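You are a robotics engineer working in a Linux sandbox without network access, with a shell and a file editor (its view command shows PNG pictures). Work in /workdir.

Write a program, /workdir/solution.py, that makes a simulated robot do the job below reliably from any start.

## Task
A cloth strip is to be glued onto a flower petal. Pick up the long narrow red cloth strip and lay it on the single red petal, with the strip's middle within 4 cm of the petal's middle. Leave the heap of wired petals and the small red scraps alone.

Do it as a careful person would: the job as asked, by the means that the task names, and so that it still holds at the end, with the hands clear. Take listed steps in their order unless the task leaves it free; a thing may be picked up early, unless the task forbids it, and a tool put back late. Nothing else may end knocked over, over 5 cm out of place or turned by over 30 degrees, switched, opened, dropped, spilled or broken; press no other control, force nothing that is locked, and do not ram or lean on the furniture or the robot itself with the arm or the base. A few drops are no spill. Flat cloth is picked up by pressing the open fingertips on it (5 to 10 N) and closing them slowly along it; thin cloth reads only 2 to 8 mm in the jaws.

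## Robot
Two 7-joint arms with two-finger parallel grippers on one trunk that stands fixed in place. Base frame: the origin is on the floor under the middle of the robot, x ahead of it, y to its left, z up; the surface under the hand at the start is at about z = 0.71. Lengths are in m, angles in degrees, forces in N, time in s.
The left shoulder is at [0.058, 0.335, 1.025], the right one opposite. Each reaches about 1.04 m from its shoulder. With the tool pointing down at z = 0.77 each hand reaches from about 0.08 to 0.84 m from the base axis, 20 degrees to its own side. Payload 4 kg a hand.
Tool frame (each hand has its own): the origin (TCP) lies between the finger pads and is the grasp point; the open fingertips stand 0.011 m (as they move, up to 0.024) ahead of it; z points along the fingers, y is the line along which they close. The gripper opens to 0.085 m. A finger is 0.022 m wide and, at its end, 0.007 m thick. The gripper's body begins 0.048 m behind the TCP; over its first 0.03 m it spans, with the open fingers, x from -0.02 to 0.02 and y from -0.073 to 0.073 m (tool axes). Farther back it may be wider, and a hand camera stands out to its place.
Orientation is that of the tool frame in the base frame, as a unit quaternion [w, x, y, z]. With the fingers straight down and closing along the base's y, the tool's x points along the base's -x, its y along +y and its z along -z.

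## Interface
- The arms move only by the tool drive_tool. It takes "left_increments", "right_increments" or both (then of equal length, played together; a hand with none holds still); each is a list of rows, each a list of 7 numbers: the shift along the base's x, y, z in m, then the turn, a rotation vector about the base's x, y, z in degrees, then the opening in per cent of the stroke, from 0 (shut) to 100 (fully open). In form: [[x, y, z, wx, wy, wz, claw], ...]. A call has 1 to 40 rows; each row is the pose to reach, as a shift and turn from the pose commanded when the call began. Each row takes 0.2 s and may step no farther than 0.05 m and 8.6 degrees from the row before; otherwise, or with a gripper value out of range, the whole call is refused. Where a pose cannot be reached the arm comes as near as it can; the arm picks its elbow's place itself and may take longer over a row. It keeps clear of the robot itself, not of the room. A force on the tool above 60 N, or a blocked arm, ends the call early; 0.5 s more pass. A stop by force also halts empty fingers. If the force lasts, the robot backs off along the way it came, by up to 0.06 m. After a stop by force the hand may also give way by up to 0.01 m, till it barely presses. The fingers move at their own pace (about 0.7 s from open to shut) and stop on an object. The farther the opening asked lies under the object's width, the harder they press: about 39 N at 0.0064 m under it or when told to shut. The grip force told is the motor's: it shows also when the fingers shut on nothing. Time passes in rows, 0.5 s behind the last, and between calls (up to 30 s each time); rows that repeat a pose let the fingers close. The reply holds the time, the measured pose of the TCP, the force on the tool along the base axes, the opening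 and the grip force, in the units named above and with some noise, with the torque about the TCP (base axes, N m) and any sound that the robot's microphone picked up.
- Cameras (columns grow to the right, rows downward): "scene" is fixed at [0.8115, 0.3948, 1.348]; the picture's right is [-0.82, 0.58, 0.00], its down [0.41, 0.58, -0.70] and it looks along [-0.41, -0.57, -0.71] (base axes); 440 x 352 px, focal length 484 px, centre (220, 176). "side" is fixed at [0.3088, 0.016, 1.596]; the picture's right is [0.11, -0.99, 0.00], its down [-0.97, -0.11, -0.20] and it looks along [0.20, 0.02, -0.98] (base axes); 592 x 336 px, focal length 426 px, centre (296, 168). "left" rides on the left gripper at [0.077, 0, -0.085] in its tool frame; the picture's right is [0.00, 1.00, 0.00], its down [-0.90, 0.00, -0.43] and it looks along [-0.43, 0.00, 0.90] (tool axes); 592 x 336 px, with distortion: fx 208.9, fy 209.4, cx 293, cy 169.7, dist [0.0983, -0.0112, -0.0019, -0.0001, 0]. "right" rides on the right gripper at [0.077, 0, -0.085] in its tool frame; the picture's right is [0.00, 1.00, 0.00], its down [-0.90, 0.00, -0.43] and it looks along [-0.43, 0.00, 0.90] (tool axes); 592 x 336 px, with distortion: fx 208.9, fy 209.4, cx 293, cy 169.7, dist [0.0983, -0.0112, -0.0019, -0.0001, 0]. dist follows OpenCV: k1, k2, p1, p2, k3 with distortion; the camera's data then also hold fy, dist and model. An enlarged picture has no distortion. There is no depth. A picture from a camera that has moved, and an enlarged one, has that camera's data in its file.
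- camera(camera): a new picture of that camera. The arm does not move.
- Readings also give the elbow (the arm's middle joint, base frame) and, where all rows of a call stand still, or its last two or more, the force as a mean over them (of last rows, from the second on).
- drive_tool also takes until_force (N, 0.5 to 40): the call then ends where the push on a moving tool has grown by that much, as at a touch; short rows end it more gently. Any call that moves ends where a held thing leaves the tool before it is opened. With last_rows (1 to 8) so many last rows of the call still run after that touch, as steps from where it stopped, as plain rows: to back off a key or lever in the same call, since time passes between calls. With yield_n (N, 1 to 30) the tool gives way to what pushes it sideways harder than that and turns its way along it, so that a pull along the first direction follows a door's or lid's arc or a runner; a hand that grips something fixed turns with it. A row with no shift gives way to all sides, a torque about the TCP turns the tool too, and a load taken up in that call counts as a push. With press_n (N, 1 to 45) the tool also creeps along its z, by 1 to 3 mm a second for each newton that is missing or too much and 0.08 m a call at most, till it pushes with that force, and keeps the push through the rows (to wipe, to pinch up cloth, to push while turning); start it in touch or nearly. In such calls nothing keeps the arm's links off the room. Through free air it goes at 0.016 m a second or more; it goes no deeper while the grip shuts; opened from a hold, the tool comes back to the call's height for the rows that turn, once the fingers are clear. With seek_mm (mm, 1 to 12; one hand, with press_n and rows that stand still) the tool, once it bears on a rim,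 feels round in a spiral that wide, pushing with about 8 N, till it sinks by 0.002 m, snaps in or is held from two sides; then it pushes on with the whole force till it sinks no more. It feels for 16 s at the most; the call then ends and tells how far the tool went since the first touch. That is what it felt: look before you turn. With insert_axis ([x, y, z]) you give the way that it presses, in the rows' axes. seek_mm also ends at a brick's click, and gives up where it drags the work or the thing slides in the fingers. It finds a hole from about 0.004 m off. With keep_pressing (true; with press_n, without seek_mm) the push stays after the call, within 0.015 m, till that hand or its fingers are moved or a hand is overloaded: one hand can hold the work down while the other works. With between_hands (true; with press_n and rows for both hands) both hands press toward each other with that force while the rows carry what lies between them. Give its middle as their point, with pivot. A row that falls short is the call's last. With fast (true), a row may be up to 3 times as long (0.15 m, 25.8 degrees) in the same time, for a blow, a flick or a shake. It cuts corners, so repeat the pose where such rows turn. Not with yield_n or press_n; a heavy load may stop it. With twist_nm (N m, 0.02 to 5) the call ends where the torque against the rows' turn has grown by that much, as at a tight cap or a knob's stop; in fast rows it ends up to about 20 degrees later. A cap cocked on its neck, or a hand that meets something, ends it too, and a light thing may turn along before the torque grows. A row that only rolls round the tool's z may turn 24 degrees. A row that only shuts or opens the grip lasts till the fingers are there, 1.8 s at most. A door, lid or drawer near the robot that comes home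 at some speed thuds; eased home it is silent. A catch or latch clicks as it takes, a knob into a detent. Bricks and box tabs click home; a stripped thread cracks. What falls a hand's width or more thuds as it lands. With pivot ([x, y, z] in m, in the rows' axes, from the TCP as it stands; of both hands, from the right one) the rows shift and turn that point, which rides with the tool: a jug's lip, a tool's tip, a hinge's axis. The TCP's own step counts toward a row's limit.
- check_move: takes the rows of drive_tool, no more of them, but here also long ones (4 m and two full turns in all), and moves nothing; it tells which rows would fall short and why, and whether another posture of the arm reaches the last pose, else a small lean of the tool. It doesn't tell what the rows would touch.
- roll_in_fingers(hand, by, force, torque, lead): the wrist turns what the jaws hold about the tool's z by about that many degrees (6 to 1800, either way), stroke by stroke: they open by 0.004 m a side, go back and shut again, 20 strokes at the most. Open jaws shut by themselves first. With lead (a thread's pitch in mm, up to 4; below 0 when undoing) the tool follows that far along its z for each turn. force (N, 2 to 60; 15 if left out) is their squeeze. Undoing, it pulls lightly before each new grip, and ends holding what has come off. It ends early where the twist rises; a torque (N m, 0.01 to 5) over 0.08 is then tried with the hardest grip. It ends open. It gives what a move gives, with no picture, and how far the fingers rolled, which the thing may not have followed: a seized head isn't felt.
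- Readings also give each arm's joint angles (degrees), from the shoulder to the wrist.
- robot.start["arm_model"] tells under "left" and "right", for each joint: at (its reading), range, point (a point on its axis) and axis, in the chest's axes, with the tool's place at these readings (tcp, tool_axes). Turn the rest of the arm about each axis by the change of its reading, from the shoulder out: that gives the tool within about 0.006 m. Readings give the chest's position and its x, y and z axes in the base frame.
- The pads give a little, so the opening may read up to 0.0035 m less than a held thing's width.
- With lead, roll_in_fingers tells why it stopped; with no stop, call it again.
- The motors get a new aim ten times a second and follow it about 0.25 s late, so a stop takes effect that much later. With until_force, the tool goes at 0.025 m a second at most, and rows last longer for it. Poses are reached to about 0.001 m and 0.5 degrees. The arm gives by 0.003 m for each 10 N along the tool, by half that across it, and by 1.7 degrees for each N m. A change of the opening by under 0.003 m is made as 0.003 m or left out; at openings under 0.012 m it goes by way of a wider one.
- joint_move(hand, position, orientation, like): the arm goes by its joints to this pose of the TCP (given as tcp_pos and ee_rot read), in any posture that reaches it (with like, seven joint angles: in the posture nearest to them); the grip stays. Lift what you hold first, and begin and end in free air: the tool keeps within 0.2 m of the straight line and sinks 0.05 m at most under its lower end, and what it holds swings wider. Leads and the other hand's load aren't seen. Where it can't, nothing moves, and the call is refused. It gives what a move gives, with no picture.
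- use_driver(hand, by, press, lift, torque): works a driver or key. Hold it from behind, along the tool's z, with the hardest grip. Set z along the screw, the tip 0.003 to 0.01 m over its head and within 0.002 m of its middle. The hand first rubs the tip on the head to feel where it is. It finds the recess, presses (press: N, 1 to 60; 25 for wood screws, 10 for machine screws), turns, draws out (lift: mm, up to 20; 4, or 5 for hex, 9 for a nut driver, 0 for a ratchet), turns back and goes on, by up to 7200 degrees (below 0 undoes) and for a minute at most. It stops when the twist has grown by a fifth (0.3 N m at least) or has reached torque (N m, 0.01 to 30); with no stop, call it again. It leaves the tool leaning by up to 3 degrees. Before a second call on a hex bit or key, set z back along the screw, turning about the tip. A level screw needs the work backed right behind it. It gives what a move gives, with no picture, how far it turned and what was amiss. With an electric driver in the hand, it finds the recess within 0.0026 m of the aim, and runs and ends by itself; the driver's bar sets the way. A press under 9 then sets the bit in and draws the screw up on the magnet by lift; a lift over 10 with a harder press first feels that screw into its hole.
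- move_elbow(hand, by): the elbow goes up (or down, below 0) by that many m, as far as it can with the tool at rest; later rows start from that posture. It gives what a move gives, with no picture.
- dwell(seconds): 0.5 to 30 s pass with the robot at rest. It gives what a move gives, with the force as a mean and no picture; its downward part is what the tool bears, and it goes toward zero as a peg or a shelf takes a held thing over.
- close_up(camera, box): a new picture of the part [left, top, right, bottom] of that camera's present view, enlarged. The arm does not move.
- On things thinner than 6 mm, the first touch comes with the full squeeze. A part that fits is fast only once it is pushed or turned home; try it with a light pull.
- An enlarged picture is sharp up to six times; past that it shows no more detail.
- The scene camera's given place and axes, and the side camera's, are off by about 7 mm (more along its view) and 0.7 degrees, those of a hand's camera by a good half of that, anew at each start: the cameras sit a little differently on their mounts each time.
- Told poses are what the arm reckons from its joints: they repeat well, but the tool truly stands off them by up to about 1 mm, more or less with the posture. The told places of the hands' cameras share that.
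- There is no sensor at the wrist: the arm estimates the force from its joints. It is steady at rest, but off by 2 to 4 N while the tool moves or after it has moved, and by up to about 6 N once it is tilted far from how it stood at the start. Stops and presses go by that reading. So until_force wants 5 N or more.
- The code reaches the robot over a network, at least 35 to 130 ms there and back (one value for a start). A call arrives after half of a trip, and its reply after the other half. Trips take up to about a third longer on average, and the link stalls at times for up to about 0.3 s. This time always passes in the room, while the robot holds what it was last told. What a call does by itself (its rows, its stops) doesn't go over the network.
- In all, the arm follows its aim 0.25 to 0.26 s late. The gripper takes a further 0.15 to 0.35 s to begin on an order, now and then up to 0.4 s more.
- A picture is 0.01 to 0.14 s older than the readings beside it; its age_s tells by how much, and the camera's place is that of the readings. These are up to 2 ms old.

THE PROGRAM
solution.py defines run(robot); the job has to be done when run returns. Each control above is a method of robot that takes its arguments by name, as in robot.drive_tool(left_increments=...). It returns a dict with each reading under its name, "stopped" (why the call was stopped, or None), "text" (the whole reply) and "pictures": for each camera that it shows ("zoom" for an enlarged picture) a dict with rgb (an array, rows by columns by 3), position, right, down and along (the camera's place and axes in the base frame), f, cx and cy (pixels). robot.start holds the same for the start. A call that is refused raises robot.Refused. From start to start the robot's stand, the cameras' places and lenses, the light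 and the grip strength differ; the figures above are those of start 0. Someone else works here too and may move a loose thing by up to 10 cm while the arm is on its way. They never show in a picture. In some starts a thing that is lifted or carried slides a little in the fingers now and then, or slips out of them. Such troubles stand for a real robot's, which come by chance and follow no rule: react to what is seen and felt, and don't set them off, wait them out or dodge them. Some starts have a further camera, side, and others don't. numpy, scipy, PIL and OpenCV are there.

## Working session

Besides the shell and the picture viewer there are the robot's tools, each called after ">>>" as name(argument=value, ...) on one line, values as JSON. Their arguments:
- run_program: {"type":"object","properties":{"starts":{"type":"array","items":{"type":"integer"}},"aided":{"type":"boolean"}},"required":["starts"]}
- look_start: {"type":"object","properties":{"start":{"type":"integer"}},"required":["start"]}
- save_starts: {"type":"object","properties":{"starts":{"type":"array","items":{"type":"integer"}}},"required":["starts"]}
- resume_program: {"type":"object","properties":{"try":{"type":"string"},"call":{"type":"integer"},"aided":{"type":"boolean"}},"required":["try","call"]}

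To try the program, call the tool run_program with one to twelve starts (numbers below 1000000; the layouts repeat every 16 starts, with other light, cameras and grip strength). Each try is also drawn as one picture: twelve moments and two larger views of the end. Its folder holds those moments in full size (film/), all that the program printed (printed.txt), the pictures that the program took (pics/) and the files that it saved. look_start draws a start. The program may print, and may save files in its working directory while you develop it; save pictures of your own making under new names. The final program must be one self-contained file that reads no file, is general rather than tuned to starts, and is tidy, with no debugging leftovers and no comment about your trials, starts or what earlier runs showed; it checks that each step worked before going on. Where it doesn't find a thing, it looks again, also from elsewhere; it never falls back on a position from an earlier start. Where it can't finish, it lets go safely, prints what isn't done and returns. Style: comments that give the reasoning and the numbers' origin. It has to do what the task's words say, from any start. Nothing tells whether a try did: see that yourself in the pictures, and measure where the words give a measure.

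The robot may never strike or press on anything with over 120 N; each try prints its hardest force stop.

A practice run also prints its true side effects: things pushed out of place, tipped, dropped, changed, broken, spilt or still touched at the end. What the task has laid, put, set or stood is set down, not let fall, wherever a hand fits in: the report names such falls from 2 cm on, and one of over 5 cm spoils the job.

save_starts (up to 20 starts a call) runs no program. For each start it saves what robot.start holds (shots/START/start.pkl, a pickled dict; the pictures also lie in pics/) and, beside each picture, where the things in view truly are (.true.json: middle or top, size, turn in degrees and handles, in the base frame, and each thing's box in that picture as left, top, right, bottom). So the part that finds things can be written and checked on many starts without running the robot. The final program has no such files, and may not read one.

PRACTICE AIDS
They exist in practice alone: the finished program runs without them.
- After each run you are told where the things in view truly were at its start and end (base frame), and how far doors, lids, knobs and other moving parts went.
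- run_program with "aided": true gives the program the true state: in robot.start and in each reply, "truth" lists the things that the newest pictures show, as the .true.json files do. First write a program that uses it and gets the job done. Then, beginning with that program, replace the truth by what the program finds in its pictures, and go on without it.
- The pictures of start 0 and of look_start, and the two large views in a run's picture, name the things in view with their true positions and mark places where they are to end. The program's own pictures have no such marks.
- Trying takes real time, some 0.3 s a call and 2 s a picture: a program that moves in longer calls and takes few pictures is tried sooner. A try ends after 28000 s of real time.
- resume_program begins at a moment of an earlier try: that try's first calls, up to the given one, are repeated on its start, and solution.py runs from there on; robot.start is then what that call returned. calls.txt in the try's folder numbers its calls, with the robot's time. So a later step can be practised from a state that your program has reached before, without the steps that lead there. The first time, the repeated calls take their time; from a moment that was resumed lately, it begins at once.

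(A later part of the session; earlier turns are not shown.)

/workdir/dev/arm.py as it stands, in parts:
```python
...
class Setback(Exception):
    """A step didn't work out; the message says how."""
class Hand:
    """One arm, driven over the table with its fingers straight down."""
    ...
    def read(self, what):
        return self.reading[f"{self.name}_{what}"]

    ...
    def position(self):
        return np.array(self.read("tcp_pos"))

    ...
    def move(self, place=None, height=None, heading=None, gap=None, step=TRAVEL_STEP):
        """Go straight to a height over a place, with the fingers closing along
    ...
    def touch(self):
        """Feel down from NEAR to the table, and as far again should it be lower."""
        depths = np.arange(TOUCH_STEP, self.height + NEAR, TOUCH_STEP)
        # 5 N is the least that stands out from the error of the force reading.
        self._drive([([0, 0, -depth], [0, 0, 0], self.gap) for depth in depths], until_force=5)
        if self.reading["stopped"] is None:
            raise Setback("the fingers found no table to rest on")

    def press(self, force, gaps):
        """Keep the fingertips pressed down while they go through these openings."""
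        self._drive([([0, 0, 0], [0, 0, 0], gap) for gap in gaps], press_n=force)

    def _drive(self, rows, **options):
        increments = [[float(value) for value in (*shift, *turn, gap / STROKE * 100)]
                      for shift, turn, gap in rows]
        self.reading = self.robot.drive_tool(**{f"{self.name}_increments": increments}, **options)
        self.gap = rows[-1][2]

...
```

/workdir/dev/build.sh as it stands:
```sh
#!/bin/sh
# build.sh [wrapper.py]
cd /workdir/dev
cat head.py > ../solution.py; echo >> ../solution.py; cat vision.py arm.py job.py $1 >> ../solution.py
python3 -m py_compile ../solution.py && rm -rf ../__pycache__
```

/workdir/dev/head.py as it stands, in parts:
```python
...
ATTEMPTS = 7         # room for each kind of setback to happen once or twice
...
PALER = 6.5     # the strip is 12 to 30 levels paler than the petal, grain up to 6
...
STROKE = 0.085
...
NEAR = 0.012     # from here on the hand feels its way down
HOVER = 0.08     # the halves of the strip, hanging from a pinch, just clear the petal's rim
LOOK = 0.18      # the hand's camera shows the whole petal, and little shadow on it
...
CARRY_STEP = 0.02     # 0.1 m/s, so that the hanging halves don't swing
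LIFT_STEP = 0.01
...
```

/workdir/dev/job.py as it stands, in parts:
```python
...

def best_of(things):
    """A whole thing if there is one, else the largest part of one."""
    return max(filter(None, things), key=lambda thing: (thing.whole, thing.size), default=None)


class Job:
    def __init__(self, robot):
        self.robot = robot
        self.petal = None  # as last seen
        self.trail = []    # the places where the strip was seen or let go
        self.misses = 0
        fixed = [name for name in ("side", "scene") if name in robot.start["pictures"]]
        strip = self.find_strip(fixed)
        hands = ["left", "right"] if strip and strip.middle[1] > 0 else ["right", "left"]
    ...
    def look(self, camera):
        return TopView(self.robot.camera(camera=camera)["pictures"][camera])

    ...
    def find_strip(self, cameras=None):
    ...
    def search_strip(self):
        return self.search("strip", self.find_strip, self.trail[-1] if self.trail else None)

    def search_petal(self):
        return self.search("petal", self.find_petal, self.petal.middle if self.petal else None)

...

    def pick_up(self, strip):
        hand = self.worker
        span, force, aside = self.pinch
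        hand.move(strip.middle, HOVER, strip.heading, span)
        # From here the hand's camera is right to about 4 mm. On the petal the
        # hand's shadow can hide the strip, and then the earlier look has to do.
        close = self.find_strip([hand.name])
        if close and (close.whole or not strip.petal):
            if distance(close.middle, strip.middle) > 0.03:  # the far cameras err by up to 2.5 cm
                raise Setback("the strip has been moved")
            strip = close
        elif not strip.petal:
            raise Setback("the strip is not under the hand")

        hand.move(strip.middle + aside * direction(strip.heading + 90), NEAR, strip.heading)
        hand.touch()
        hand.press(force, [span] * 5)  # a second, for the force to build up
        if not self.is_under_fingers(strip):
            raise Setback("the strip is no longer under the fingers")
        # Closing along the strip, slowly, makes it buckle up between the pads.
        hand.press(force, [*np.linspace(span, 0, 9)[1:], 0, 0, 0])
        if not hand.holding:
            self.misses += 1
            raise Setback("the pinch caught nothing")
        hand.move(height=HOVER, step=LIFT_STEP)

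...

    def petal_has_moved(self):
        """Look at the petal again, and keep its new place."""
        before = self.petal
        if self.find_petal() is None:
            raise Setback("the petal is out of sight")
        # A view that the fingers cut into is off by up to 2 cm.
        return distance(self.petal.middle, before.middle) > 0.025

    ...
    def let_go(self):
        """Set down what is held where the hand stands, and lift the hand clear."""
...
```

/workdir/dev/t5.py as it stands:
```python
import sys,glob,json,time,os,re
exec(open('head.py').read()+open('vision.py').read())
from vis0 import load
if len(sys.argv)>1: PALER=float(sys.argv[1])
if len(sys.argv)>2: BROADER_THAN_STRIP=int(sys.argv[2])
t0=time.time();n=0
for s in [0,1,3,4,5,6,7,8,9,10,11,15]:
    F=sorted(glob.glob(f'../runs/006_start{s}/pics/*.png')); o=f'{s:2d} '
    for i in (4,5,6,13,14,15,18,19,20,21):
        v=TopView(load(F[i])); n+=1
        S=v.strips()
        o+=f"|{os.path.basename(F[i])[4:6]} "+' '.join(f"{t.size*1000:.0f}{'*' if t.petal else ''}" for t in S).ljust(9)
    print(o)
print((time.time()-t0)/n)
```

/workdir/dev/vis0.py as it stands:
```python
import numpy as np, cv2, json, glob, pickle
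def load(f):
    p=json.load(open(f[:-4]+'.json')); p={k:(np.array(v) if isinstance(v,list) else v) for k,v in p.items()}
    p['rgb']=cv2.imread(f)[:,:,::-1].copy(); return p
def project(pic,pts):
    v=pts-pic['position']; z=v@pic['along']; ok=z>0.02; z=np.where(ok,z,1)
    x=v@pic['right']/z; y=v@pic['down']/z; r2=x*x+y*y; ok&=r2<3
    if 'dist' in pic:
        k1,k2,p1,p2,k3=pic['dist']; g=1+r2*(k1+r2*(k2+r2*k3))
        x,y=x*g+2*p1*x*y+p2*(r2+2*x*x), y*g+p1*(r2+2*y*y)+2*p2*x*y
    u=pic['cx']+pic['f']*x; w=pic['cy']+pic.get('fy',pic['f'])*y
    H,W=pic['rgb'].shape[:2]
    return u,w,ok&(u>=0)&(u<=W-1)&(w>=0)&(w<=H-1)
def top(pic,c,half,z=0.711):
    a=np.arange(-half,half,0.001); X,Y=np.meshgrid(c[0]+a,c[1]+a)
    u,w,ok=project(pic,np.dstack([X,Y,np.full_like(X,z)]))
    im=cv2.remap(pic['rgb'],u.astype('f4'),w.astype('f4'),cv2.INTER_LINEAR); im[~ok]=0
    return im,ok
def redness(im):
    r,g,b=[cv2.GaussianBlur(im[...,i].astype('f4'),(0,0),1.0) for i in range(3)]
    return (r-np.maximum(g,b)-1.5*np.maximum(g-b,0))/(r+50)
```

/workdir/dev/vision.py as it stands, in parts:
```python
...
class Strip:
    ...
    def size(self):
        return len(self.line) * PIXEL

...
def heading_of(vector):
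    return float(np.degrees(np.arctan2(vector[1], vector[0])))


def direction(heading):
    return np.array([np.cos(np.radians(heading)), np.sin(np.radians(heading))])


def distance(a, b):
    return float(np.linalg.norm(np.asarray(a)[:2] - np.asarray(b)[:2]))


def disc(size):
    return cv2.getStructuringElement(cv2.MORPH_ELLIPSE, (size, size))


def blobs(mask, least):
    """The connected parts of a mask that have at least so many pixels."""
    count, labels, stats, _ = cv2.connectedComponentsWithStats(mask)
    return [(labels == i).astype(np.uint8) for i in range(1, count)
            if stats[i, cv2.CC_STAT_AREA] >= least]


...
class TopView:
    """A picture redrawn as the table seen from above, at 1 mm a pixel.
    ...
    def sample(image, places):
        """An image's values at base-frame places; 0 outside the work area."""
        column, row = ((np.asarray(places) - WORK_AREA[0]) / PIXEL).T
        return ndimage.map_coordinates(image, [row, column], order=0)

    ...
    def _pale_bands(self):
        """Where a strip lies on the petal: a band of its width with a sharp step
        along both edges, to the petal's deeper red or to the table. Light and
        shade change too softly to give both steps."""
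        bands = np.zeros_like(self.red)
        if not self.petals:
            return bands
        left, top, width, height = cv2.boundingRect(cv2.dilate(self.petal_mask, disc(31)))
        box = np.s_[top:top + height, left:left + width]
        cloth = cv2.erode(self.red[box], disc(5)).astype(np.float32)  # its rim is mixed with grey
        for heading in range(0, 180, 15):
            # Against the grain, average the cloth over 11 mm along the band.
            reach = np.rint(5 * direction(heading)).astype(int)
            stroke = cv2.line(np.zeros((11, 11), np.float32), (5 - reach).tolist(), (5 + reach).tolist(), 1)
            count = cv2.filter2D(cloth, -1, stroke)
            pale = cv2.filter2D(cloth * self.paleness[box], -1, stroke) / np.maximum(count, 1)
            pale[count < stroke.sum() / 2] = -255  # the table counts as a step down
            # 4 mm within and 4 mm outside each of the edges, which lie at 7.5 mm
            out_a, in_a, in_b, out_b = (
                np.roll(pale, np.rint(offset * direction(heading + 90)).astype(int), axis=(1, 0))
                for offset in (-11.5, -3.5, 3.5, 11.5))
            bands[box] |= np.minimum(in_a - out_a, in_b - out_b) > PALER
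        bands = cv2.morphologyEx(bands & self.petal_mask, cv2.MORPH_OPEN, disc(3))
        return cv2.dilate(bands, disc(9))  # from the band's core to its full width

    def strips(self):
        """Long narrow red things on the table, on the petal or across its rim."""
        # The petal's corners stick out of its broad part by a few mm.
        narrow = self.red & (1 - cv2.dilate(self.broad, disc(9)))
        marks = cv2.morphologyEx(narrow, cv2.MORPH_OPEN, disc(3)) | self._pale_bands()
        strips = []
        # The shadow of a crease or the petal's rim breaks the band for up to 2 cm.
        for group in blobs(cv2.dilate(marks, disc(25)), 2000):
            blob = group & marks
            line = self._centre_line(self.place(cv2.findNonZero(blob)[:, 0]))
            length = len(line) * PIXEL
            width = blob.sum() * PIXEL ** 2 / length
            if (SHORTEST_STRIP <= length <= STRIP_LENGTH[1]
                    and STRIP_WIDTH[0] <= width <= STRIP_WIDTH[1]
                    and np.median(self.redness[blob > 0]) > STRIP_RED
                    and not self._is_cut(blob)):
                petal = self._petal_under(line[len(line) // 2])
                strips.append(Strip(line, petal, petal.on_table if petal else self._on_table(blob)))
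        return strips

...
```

View /workdir/dev/a.png

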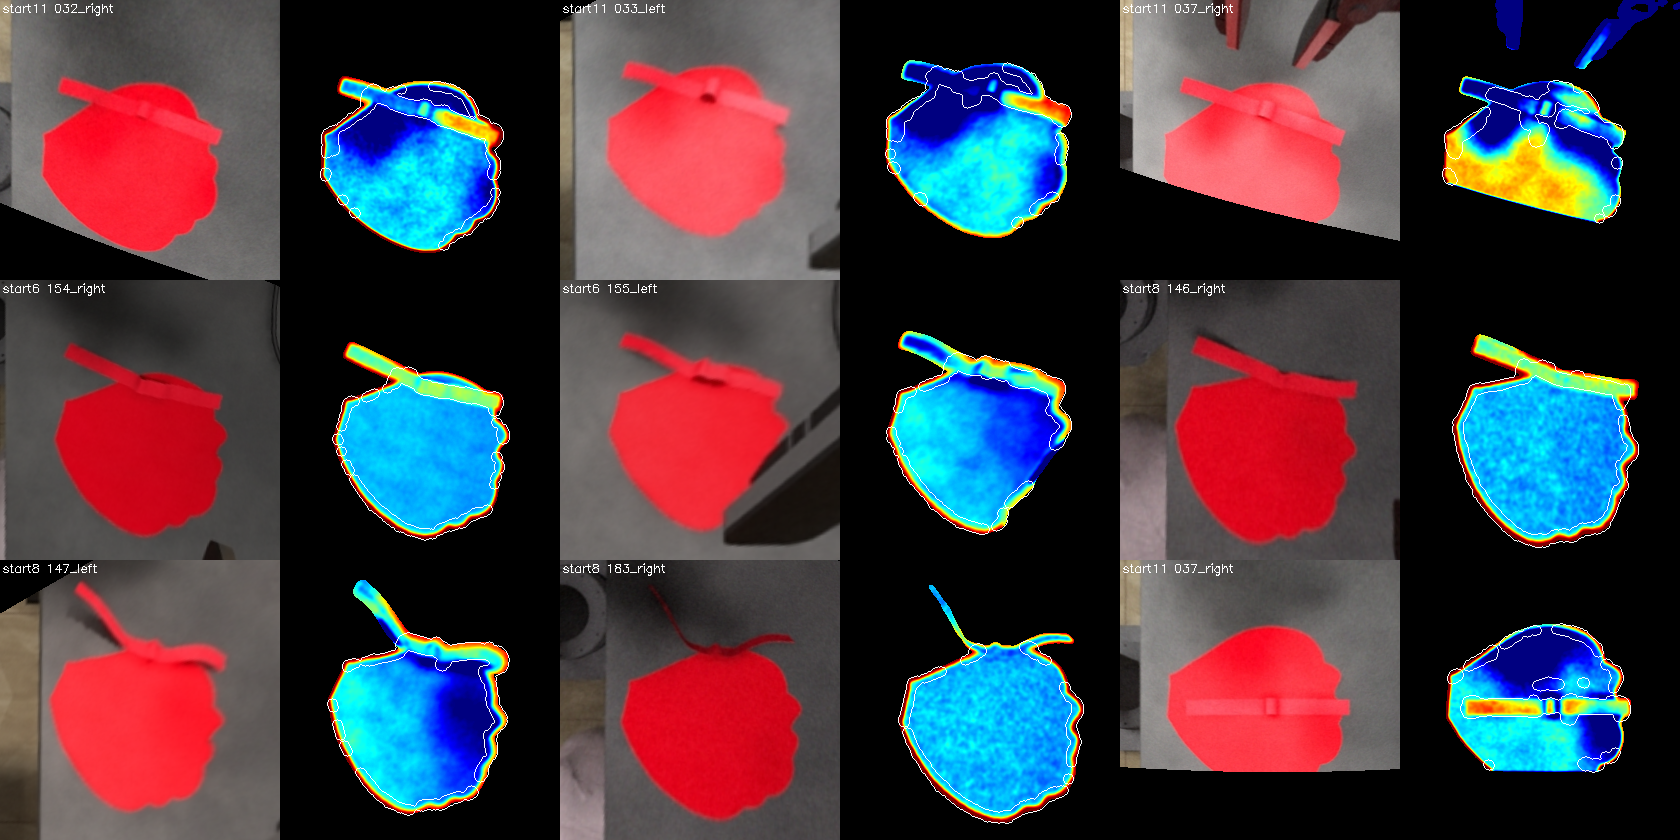

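```bash
cd /workdir/dev && python3 - <<'EOF'
s=open('vision.py').read()
old=s[s.index("        for heading in range(0, 180, 15):\n            # Against"):s.index("    def strips(self):")]
new='''        for heading in range(0, 180, 15):
            # Against the grain, average the cloth over 11 mm along the band.
            short = stroke(heading, 11).astype(np.float32)
            count = cv2.filter2D(cloth, -1, short)
            pale = cv2.filter2D(cloth * self.paleness[box], -1, short) / np.maximum(count, 1)
            pale[count < short.sum() / 2] = -255  # the table counts as a step down
            # 4 mm within and 4 mm outside each of the edges, which lie at 7.5 mm
            out_a, in_a, in_b, out_b = (
                np.roll(pale, np.rint(offset * direction(heading + 90)).astype(int), axis=(1, 0))
                for offset in (-11.5, -3.5, 3.5, 11.5))
            core = (np.minimum(in_a - out_a, in_b - out_b) > PALER).astype(np.uint8)
            # The lobes of the rim give both steps too, but not for 25 mm on end.
            bands[box] |= cv2.morphologyEx(core, cv2.MORPH_OPEN, stroke(heading, 25))
        return cv2.dilate(bands, disc(7)) & self.red  # from the core to the full width

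'''
s=s.replace(old,new)
s=s.replace('''def blobs(mask, least):''','''def stroke(heading, size):
    """A line through the middle of a square of that size."""
    middle, reach = size // 2, np.rint(size // 2 * direction(heading)).astype(int)
    return cv2.line(np.zeros((size, size), np.uint8), (middle - reach).tolist(), (middle + reach).tolist(), 1)


def blobs(mask, least):''')
open('vision.py','w').write(s)
EOF
python3 t5.py 6.5;python3 t5.py 5
python3 tv.py 009_start11/pics/032_right:0.456:0.08 009_start11/pics/033_left:0.456:0.08 009_start11/pics/037_right:0.456:0.08 009_start6/pics/154_right:0.52:0.08 009_start6/pics/155_left:0.52:0.08 009_start8/pics/146_right:0.43:0.06 009_start8/pics/147_left:0.43:0.06 009_start8/pics/183_right:0.43:0.06 006_start11/pics/037_right:0.45:0.1
```

```text
 0 |le 94*      |sc 181      |ri 178      |ri 130* 180*|le 136* 146* 131*|sc 77*      |ri 175*     |le 175* 77* 130*|ri 177*     |sc 179*     
 1 |le          |sc 182      |ri 175      |ri          |le          |sc 63* 92*  |ri 174*     |le 175* 60* |ri 171*     |sc 178*     
 3 |le 116*     |sc 177      |ri 173      |ri 164*     |le 201* 101*|sc 68* 81*  |ri 169*     |le 172* 110*|ri 170*     |sc 174*     
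 4 |le          |sc 179      |ri 177      |ri 145* 116*|le 130* 156*|sc          |ri 176*     |le 175*     |ri 177*     |sc 185*     
 5 |le          |sc 180 199* |ri 179      |ri          |le          |sc          |ri 183*     |le          |ri 179*     |sc 95*      
 6 |le 120*     |sc 180      |ri 177      |ri 125* 82* |le 108*     |sc 89* 149* |ri 170*     |le 119*     |ri 171*     |sc 178*     
 7 |le          |sc 178      |ri 178      |ri 114*     |le 87*      |sc          |ri 169*     |le 159*     |ri 169*     |sc 61       
 8 |le 64       |sc 180      |ri 184 184  |ri 154* 147*|le 198*     |sc          |ri 183*     |le          |ri 182*     |sc 164*     
 9 |le          |sc 174      |ri 132 179  |ri 121* 163*|le 111*     |sc 70*      |ri 181*     |le 111*     |ri 181*     |sc 175*     
10 |le          |sc 181      |ri 177      |ri 178* 153*|le          |sc 90* 87*  |ri 185*     |le 176*     |ri 177*     |sc 180*     
11 |le 161* 72* |sc 184      |ri 180      |ri          |le 132* 61* |sc 85*      |ri          |le          |ri 170*     |sc          
15 |le          |sc 178      |ri 180      |ri          |le          |sc 108* 170*|ri          |le          |ri 181*     |sc 179*     
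0.11447933316230774
 0 |le          |sc 181      |ri 178      |ri 115* 188*|le 116*     |sc 79*      |ri 178*     |le 110*     |ri 178*     |sc 180*     
 1 |le          |sc 182      |ri 175      |ri 164*     |le 82*      |sc 204* 62* |ri 174*     |le 184*     |ri 172*     |sc 179*     
 3 |le 99*      |sc 177      |ri 173      |ri 186*     |le          |sc 125* 83* |ri 170*     |le 103*     |ri 171*     |sc 174*     
 4 |le          |sc 179      |ri 177      |ri 147* 182*|le          |sc          |ri 186*     |le          |ri 179*     |sc 185*     
 5 |le          |sc 180 203* |ri 179      |ri          |le          |sc          |ri 189*     |le          |ri 182*     |sc 96*      
 6 |le 96*      |sc 180      |ri 177      |ri 83*      |le          |sc 96* 154* |ri 171*     |le 111*     |ri 172*     |sc 179*     
 7 |le          |sc 178      |ri 178      |ri 116*     |le 89*      |sc          |ri 171*     |le 168*     |ri 171*     |sc 61       
 8 |le 92       |sc 180      |ri 184 184  |ri 162* 179*|le 68       |sc          |ri 184*     |le 97       |ri 183*     |sc 165*     
 9 |le          |sc 174      |ri 132 179  |ri 146* 192*|le          |sc 76*      |ri 182*     |le          |ri 182*     |sc 176*     
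10 |le          |sc 181      |ri 177      |ri 172* 184*|le          |sc 143* 92* 99*|ri 191*     |le          |ri 179*     |sc 181*     
11 |le 76*      |sc 184      |ri 180      |ri          |le          |sc 137*     |ri          |le          |ri 171*     |sc          
15 |le          |sc 178      |ri 180      |ri          |le          |sc 120* 174*|ri          |le          |ri 181*     |sc 180*     
0.11441747943560282
```

View /workdir/dev/a.png

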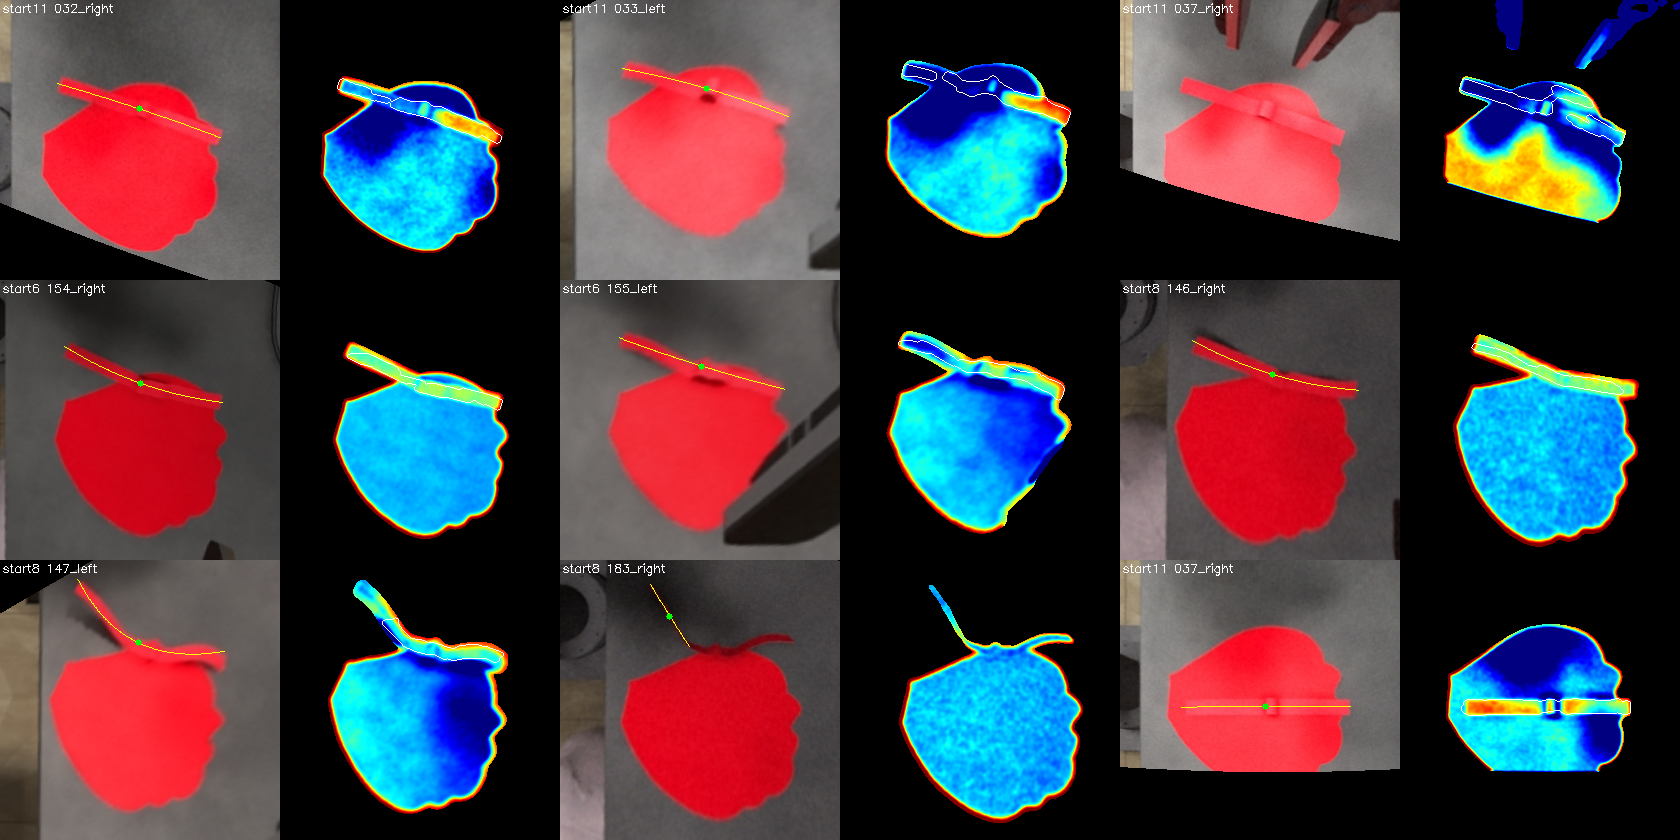

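```bash
cd /workdir/dev && python3 - <<'EOF'
exec(open('head.py').read()+open('vision.py').read())
from vis0 import load
for f in ['006_start8/pics/005_right','006_start9/pics/005_right','006_start8/pics/002_left','006_start7/pics/038_scene']:
    print(f,[(np.round(s.middle,2),s.size,s.on_table) for s in TopView(load('../runs/'+f+'.png')).strips()])
EOF
python3 tv.py 006_start5/pics/003_scene:0.46:0.1 006_start11/pics/002_left:0.46:0.1 006_start6/pics/002_left:0.51:0.1 006_start3/pics/002_left:0.51:0.1 006_start11/pics/033_right:0.46:0.1 006_start15/pics/033_right:0.46:0.1 006_start15/pics/034_left:0.46:0.1 006_start8/pics/034_left:0.46:0.1 006_start9/pics/034_left:0.51:0.1
```

```text
006_start8/pics/005_right [(array([ 0.83, -0.26]), 0.184, np.False_), (array([ 0.46, -0.16]), 0.184, np.True_)]
006_start9/pics/005_right [(array([ 0.86, -0.27]), 0.132, np.False_), (array([ 0.5 , -0.15]), 0.179, np.True_)]
006_start8/pics/002_left [(array([0.38, 0.45]), 0.064, np.False_)]
006_start7/pics/038_scene [(array([0.47, 0.05]), 0.061, np.True_)]
```

View /workdir/dev/a.png

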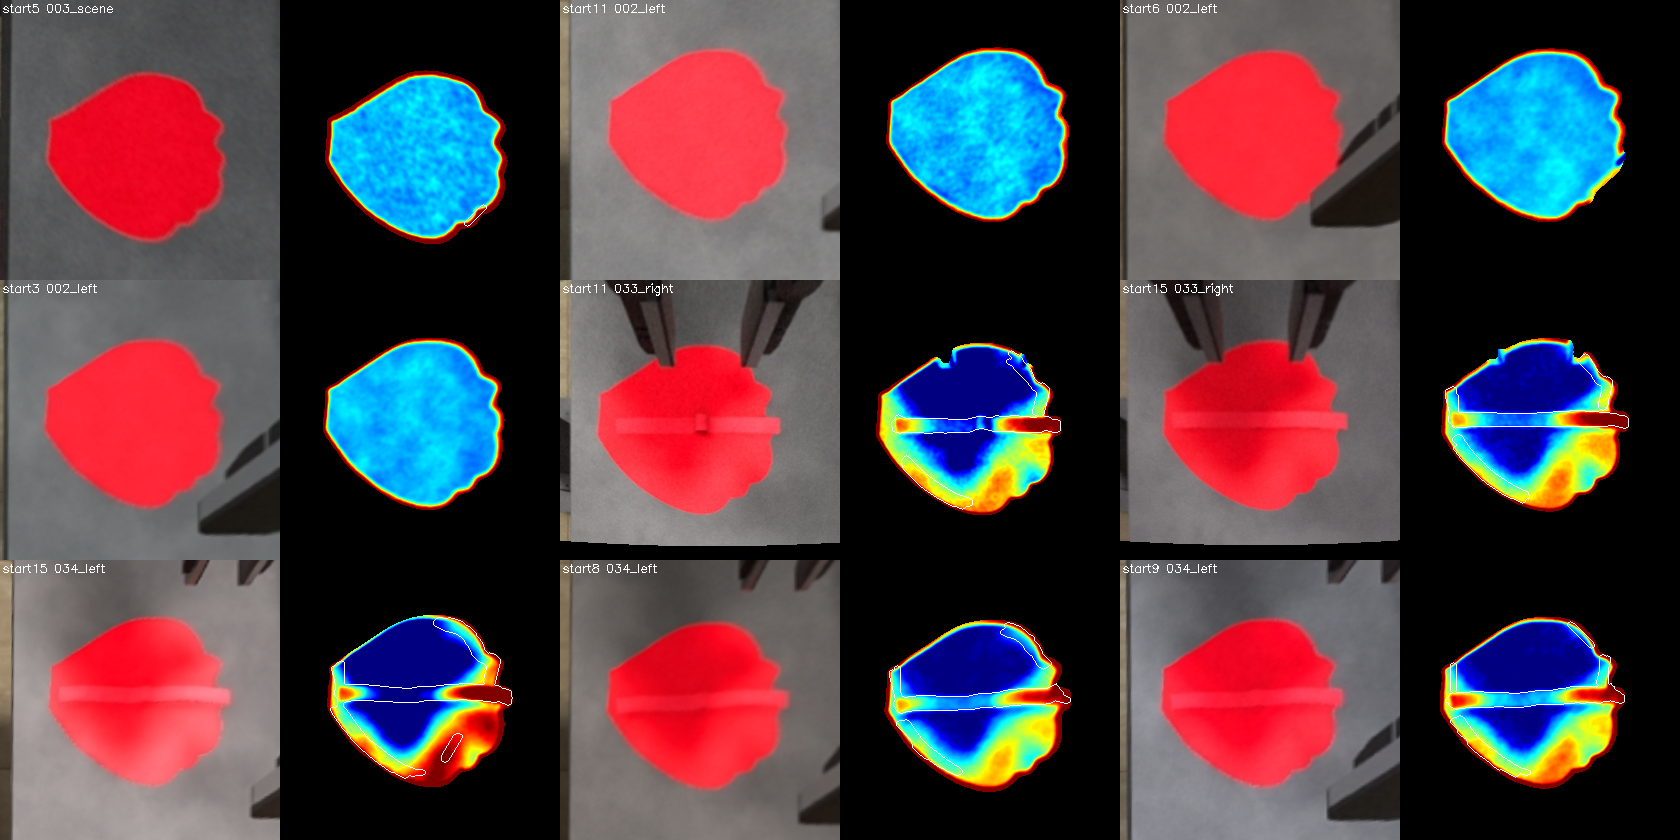

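```bash
cd /workdir/dev && python3 - <<'EOF'
s=open('vision.py').read()
s=s.replace("""            core = (np.minimum(in_a - out_a, in_b - out_b) > PALER).astype(np.uint8)
""","""            slope = in_b - in_a  # what the edge of a shadow adds to either step
            core = (np.minimum(in_a - out_a - slope, in_b - out_b + slope) > PALER).astype(np.uint8)
""")
open('vision.py','w').write(s)
s=open('t5.py').read()
s=s.replace("S=v.strips()","S=[t for t in v.strips() if t.middle[0]<0.68 and t.middle[1]<0.3]")
open('t5.py','w').write(s)
EOF
python3 t5.py 6.5;python3 t5.py 5
python3 tv.py 009_start11/pics/032_right:0.456:0.08 009_start11/pics/033_left:0.456:0.08 009_start11/pics/037_right:0.456:0.08 009_start6/pics/154_right:0.52:0.08 009_start6/pics/155_left:0.52:0.08 009_start8/pics/146_right:0.43:0.06 006_start15/pics/033_right:0.46:0.1 006_start15/pics/034_left:0.46:0.1 006_start6/pics/033_right:0.51:0.1
```

```text
 0 |le          |sc 181      |ri 178      |ri          |le 84*      |sc          |ri 175*     |le 173*     |ri 178*     |sc 179*     
 1 |le          |sc 182      |ri 175      |ri 129*     |le 134*     |sc          |ri 172*     |le 178*     |ri 171*     |sc 178*     
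 3 |le          |sc 177      |ri 173      |ri 134*     |le 96*      |sc          |ri 169*     |le 167*     |ri 170*     |sc 173*     
 4 |le          |sc 179      |ri 177      |ri 119* 75* |le 88*      |sc 145*     |ri 178*     |le 165*     |ri 177*     |sc 185*     
 5 |le          |sc 180      |ri 179      |ri 75* 145* |le          |sc          |ri 181*     |le 182*     |ri 179*     |sc 101*     
 6 |le          |sc 180      |ri 177      |ri 127*     |le 97*      |sc 117*     |ri 170*     |le 179*     |ri 172*     |sc 178*     
 7 |le          |sc 178      |ri 178      |ri 110*     |le 81*      |sc          |ri 169*     |le 156*     |ri 168*     |sc 61       
 8 |le          |sc 180      |ri 184      |ri 150*     |le 91*      |sc          |ri 183*     |le 167*     |ri 182*     |sc 161*     
 9 |le          |sc 174      |ri 179      |ri          |le 153*     |sc 60*      |ri 180*     |le 170*     |ri 180*     |sc 173*     
10 |le          |sc 181      |ri 177      |ri 67*      |le 136*     |sc 61*      |ri 177*     |le 179*     |ri 177*     |sc 179*     
11 |le          |sc 184      |ri 180      |ri          |le 135* 76* |sc          |ri 170*     |le 176*     |ri 170*     |sc          
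15 |le          |sc 178      |ri 180      |ri 200*     |le 82* 119* |sc 124* 60  |ri 182*     |le 177*     |ri 181*     |sc 179*     
0.11140769521395365
 0 |le          |sc 181      |ri 178      |ri          |le 100*     |sc          |ri 175*     |le 181*     |ri 179*     |sc 180*     
 1 |le          |sc 182      |ri 175      |ri 130*     |le 135*     |sc 91*      |ri 171*     |le 179*     |ri 172*     |sc 179*     
 3 |le          |sc 177      |ri 173      |ri 144*     |le 97* 134* |sc          |ri 170*     |le 167*     |ri 171*     |sc 174*     
 4 |le          |sc 179      |ri 177      |ri 121* 76* |le 90* 122* |sc 145*     |ri 179*     |le 168*     |ri 178*     |sc 185*     
 5 |le          |sc 180      |ri 179      |ri          |le          |sc          |ri 182*     |le 189*     |ri 180*     |sc 103*     
 6 |le          |sc 180      |ri 177      |ri 127*     |le 154*     |sc 132*     |ri 171*     |le 181*     |ri 173*     |sc 178*     
 7 |le          |sc 178      |ri 178      |ri 114*     |le 82*      |sc          |ri 170*     |le 157*     |ri 169*     |sc 61       
 8 |le          |sc 180      |ri 184      |ri 151*     |le 98*      |sc          |ri 183*     |le 168*     |ri 182*     |sc 164*     
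 9 |le          |sc 174      |ri 179      |ri 132*     |le          |sc 64*      |ri 181*     |le 177*     |ri 181*     |sc 176*     
10 |le          |sc 181      |ri 177      |ri 95*      |le 138* 60* |sc 80* 100* |ri 178*     |le 180*     |ri 179*     |sc 182*     
11 |le          |sc 184      |ri 180      |ri          |le 165* 126*|sc          |ri 170*     |le 180*     |ri 171*     |sc          
15 |le          |sc 178      |ri 180      |ri          |le 84* 166* |sc 172*     |ri 182*     |le 191*     |ri 181*     |sc 180*     
0.11194800138473511
```

View /workdir/dev/a.png

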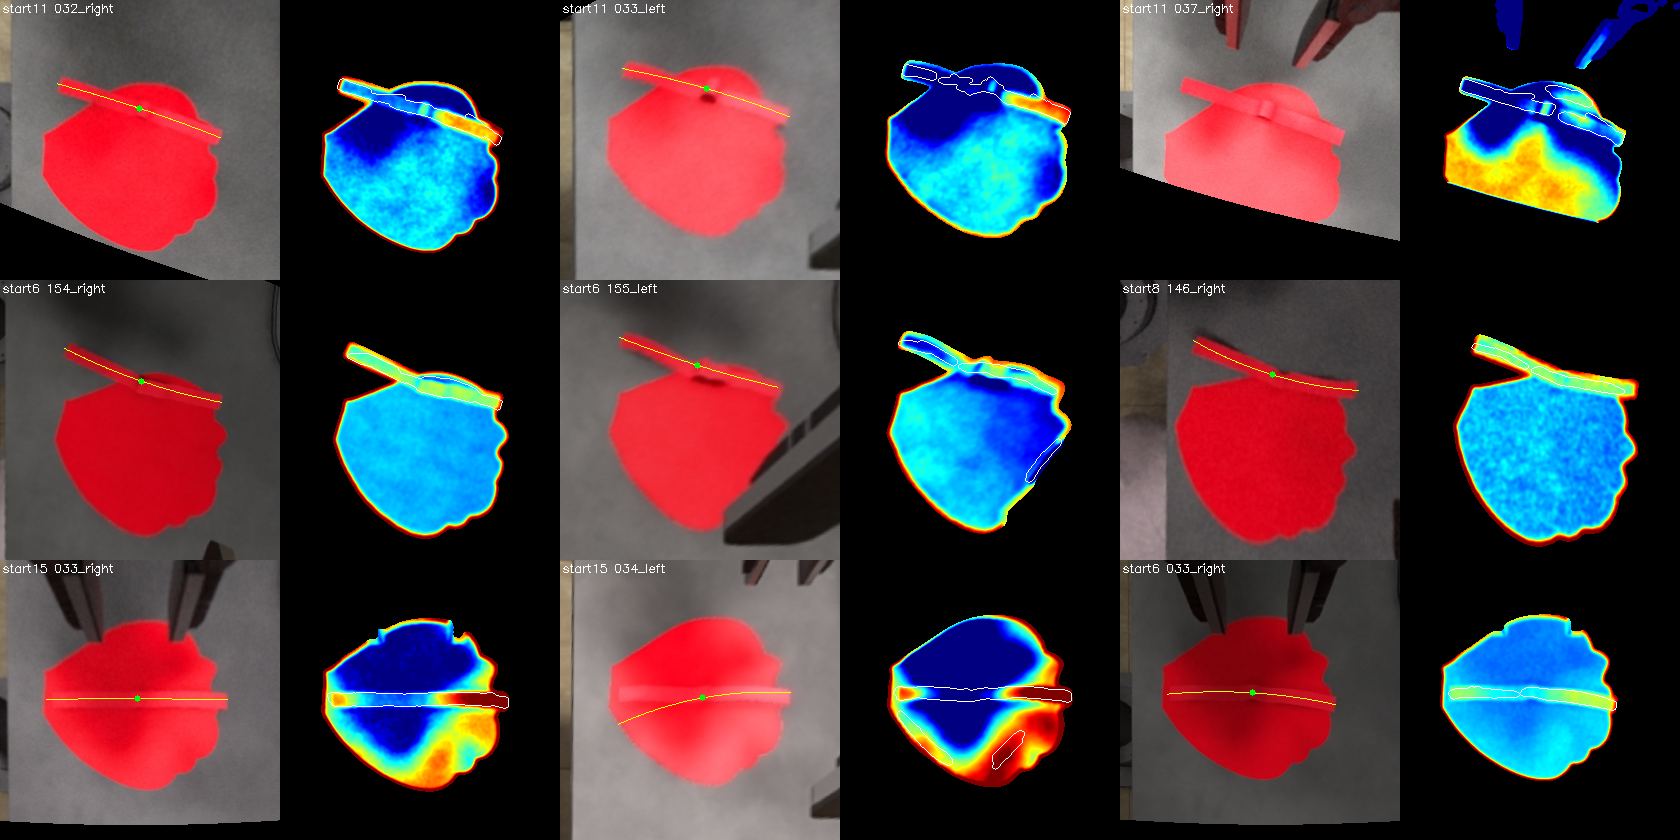

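```bash
cd /workdir/dev && python3 - <<'EOF'
s=open('job.py').read()
old=s[s.index("def best_of(things):"):s.index("class Job:")]
new='''def best_of(things):
    """The first whole thing; else the first of the parts that are about the
    largest. The views come nearest first, and the nearest is the most exact."""
    things = [thing for thing in things if thing]
    things = [thing for thing in things if thing.whole] or things
    largest = max((thing.size for thing in things), default=0)
    return next((thing for thing in things if thing.size > 0.8 * largest), None)


'''
s=s.replace(old,new)
old=s[s.index("    def pick_up(self, strip):"):s.index("    def petal_has_moved(self):")]
new='''    def aim_at(self, strip):
        """Stand above the strip and look again: from there the hand's camera is
        right to about 4 mm, and a pinch holds up to 1 cm off the centre line."""
        for _ in range(ATTEMPTS):
            self.worker.move(strip.middle, LOOK, strip.heading)
            before, strip = strip, self.find_strip()
            if strip is None:
                raise Setback("the strip is out of sight")
            if distance(strip.middle, before.middle) < 0.03:  # the far cameras err by up to 2.5 cm
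                return strip
        raise Setback("the strip didn't stay under the hand")

    def pick_up(self, strip):
        """Pinch it at its middle, so that the middle goes where the hand goes."""
        hand = self.worker
        span, force, aside = self.pinch
        strip = self.aim_at(strip)
        hand.move(strip.middle + aside * direction(strip.heading + 90), NEAR, strip.heading, span)
        hand.touch()
        hand.press(force, [span] * 5)  # a second, for the force to build up
        if strip.whole and not self.is_under_fingers(strip):
            raise Setback("the strip is no longer under the fingers")
        # Closing along the strip, slowly, makes it buckle up between the pads.
        hand.press(force, [*np.linspace(span, 0, 9)[1:], 0, 0, 0])
        if not hand.holding:
            self.misses += 1
            raise Setback("the pinch caught nothing")
        hand.move(height=HOVER, step=LIFT_STEP)

    def is_under_fingers(self, strip):
        """The fingers hide the middle, so ask for red along the last 4 cm of
        either end, give or take the 7 mm by which a curled end seems to shift."""
        view = self.look(self.worker.name)
        red = view.sample(cv2.dilate(view.red, disc(15)), strip.line)
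        return min(red[:40].mean(), red[-40:].mean()) > 0.5

'''
s=s.replace(old,new)
open('job.py','w').write(s)
EOF
cat > w2.py <<'EOF'


# ---- dev wrapper: disturbances made with the robot's own hands
_run = run
def _truth(robot, name):
    for cam in ('right', 'left', 'side', 'scene'):
        T = robot.camera(camera=cam)['truth']
        T = T['things'] if isinstance(T, dict) else T
        t = next((t for t in T if t['name'] == name), None)
        if t: return t
def _say(robot, tag):
    s, p = _truth(robot, 'cloth strip'), _truth(robot, 'plain petal')
    oc = np.array(p['own_corners'])
    print(f"  {tag}: strip {s['centre']} top {s['top_z']} open {s['lies_open']} | petal {p['centre'][:2]} h {heading_of(oc[0]-oc[1]):.0f} | off {distance(s['centre'], p['centre']):.3f}", flush=True)
class Proxy:
    def __init__(s, robot, fault, start):
        s.r, s.fault, s.start, s.Refused, s.last = robot, fault, start, robot.Refused, start
    def camera(s, **k): return s.r.camera(**k)
    def hand(s, name):
        h = Hand(s.r, name); h.reading = s.last
        h.gap = 0 if h.read('opening') < 0.008 else min(STROKE, h.read('opening')); return h
    def drag(s, h, name, by):
        back = (h.position[:2], h.height); gap = h.gap
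        c = np.array(_truth(s.r, name)['centre'][:2])
        h.move(c, LOOK, gap=0.03); h.move(c, NEAR); h.touch(); h.press(5, [0.03] * 3)
        n = 12
        h._drive([(np.r_[np.array(by) * k / n, 0], [0, 0, 0], 0.03) for k in range(1, n + 1)], press_n=5)
        h.move(height=LOOK); _say(s.r, 'dragged'); h.move(back[0], max(LOOK, back[1]), gap=gap); h.move(*back)
    def drive_tool(s, **k):
        name = 'right' if 'right_increments' in k else 'left'; rows = k[name + '_increments']
        d = np.array(rows[-1][:3]); shut = rows[-1][6] == 0 and 'press_n' not in k and 'until_force' not in k
        phase = ('carry' if np.hypot(*d[:2]) > 0.1 else 'lift' if d[2] > 0.05 else 'lower' if d[2] < -0.05 else '') if shut else \
                'descend' if d[2] < -0.12 else 'approach' if name == 'right' and np.hypot(*d[:2]) > 0.05 else ''
        if s.fault and phase == s.fault[1]:
            kind, _, arg = s.fault; s.fault = None
            if kind == 'drop':
                n = max(1, round(len(rows) * arg))
                s.r.drive_tool(**{name + '_increments': rows[:n]})
                s.r.drive_tool(**{name + '_increments': [[0, 0, 0, 0, 0, 0, 22]] * 4})
                s.last = dict(s.r.drive_tool(**{name + '_increments': [[0, 0, 0, 0, 0, 0, 0]] * 2})); s.last['stopped'] = 'slip'
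                _say(s.r, 'dropped'); return s.last
            if kind == 'strip': s.drag(s.hand(name), 'cloth strip', arg)
            if kind == 'petal':
                w = s.hand(name); p = w.position[:2]
                if p[1] > -0.1: w.move((p[0], -0.2), step=0.02)
                s.drag(s.hand('left'), 'plain petal', arg)
                if distance(w.position, p) > 0.01: w.move(p, step=0.02)
        s.last = s.r.drive_tool(**k)
        return s.last
def run(robot):
    home = np.array(_truth(robot, 'cloth strip')['centre'][:2])
    key = int(abs(robot.start['right_tcp_pos'][0]) * 1e4) % len(PLANS)
    start = robot.start
    for i, fault in enumerate(PLANS[KEYS.get(round(robot.start['right_tcp_pos'][0], 4), key)]):
        if i:
            job = Job(Proxy(robot, None, start)); job.search_petal(); job.pick_up(job.search_strip())
            job.worker.move(home, HOVER, 15, step=CARRY_STEP); job.let_go(); job.worker.move(home + [0.03, -0.1])
            start = {**job.worker.reading, 'pictures': robot.start['pictures']}
        print(fault)
        p = Proxy(robot, fault, start); _run(p); _say(robot, 'end')
        start = {**p.last, 'pictures': robot.start['pictures']}
EOF
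cat > plan.py <<'EOF'
import sys,pickle
# plan.py "{start: [faults]}"
P=eval(sys.argv[1]); K={round(pickle.load(open(f'../shots/{s}/start.pkl','rb'))['right_tcp_pos'][0],4):i for i,s in enumerate(P)}
open('wp.py','w').write(open('w2.py').read()+f"\nPLANS={list(P.values())}\nKEYS={ {float(k):v for k,v in K.items()} }\n")
EOF
python3 plan.py "{1:[('drop','carry',0.3),('drop','carry',0.7),('drop','lift',0.6)], 2:[('drop','carry',0.6),('drop','carry',1.0),('drop','lower',0.4)], 3:[('drop','lift',1.0),('drop','carry',0.8),('drop','carry',0.5)]}" && ./build.sh wp.py
```

```text
(no output)
```

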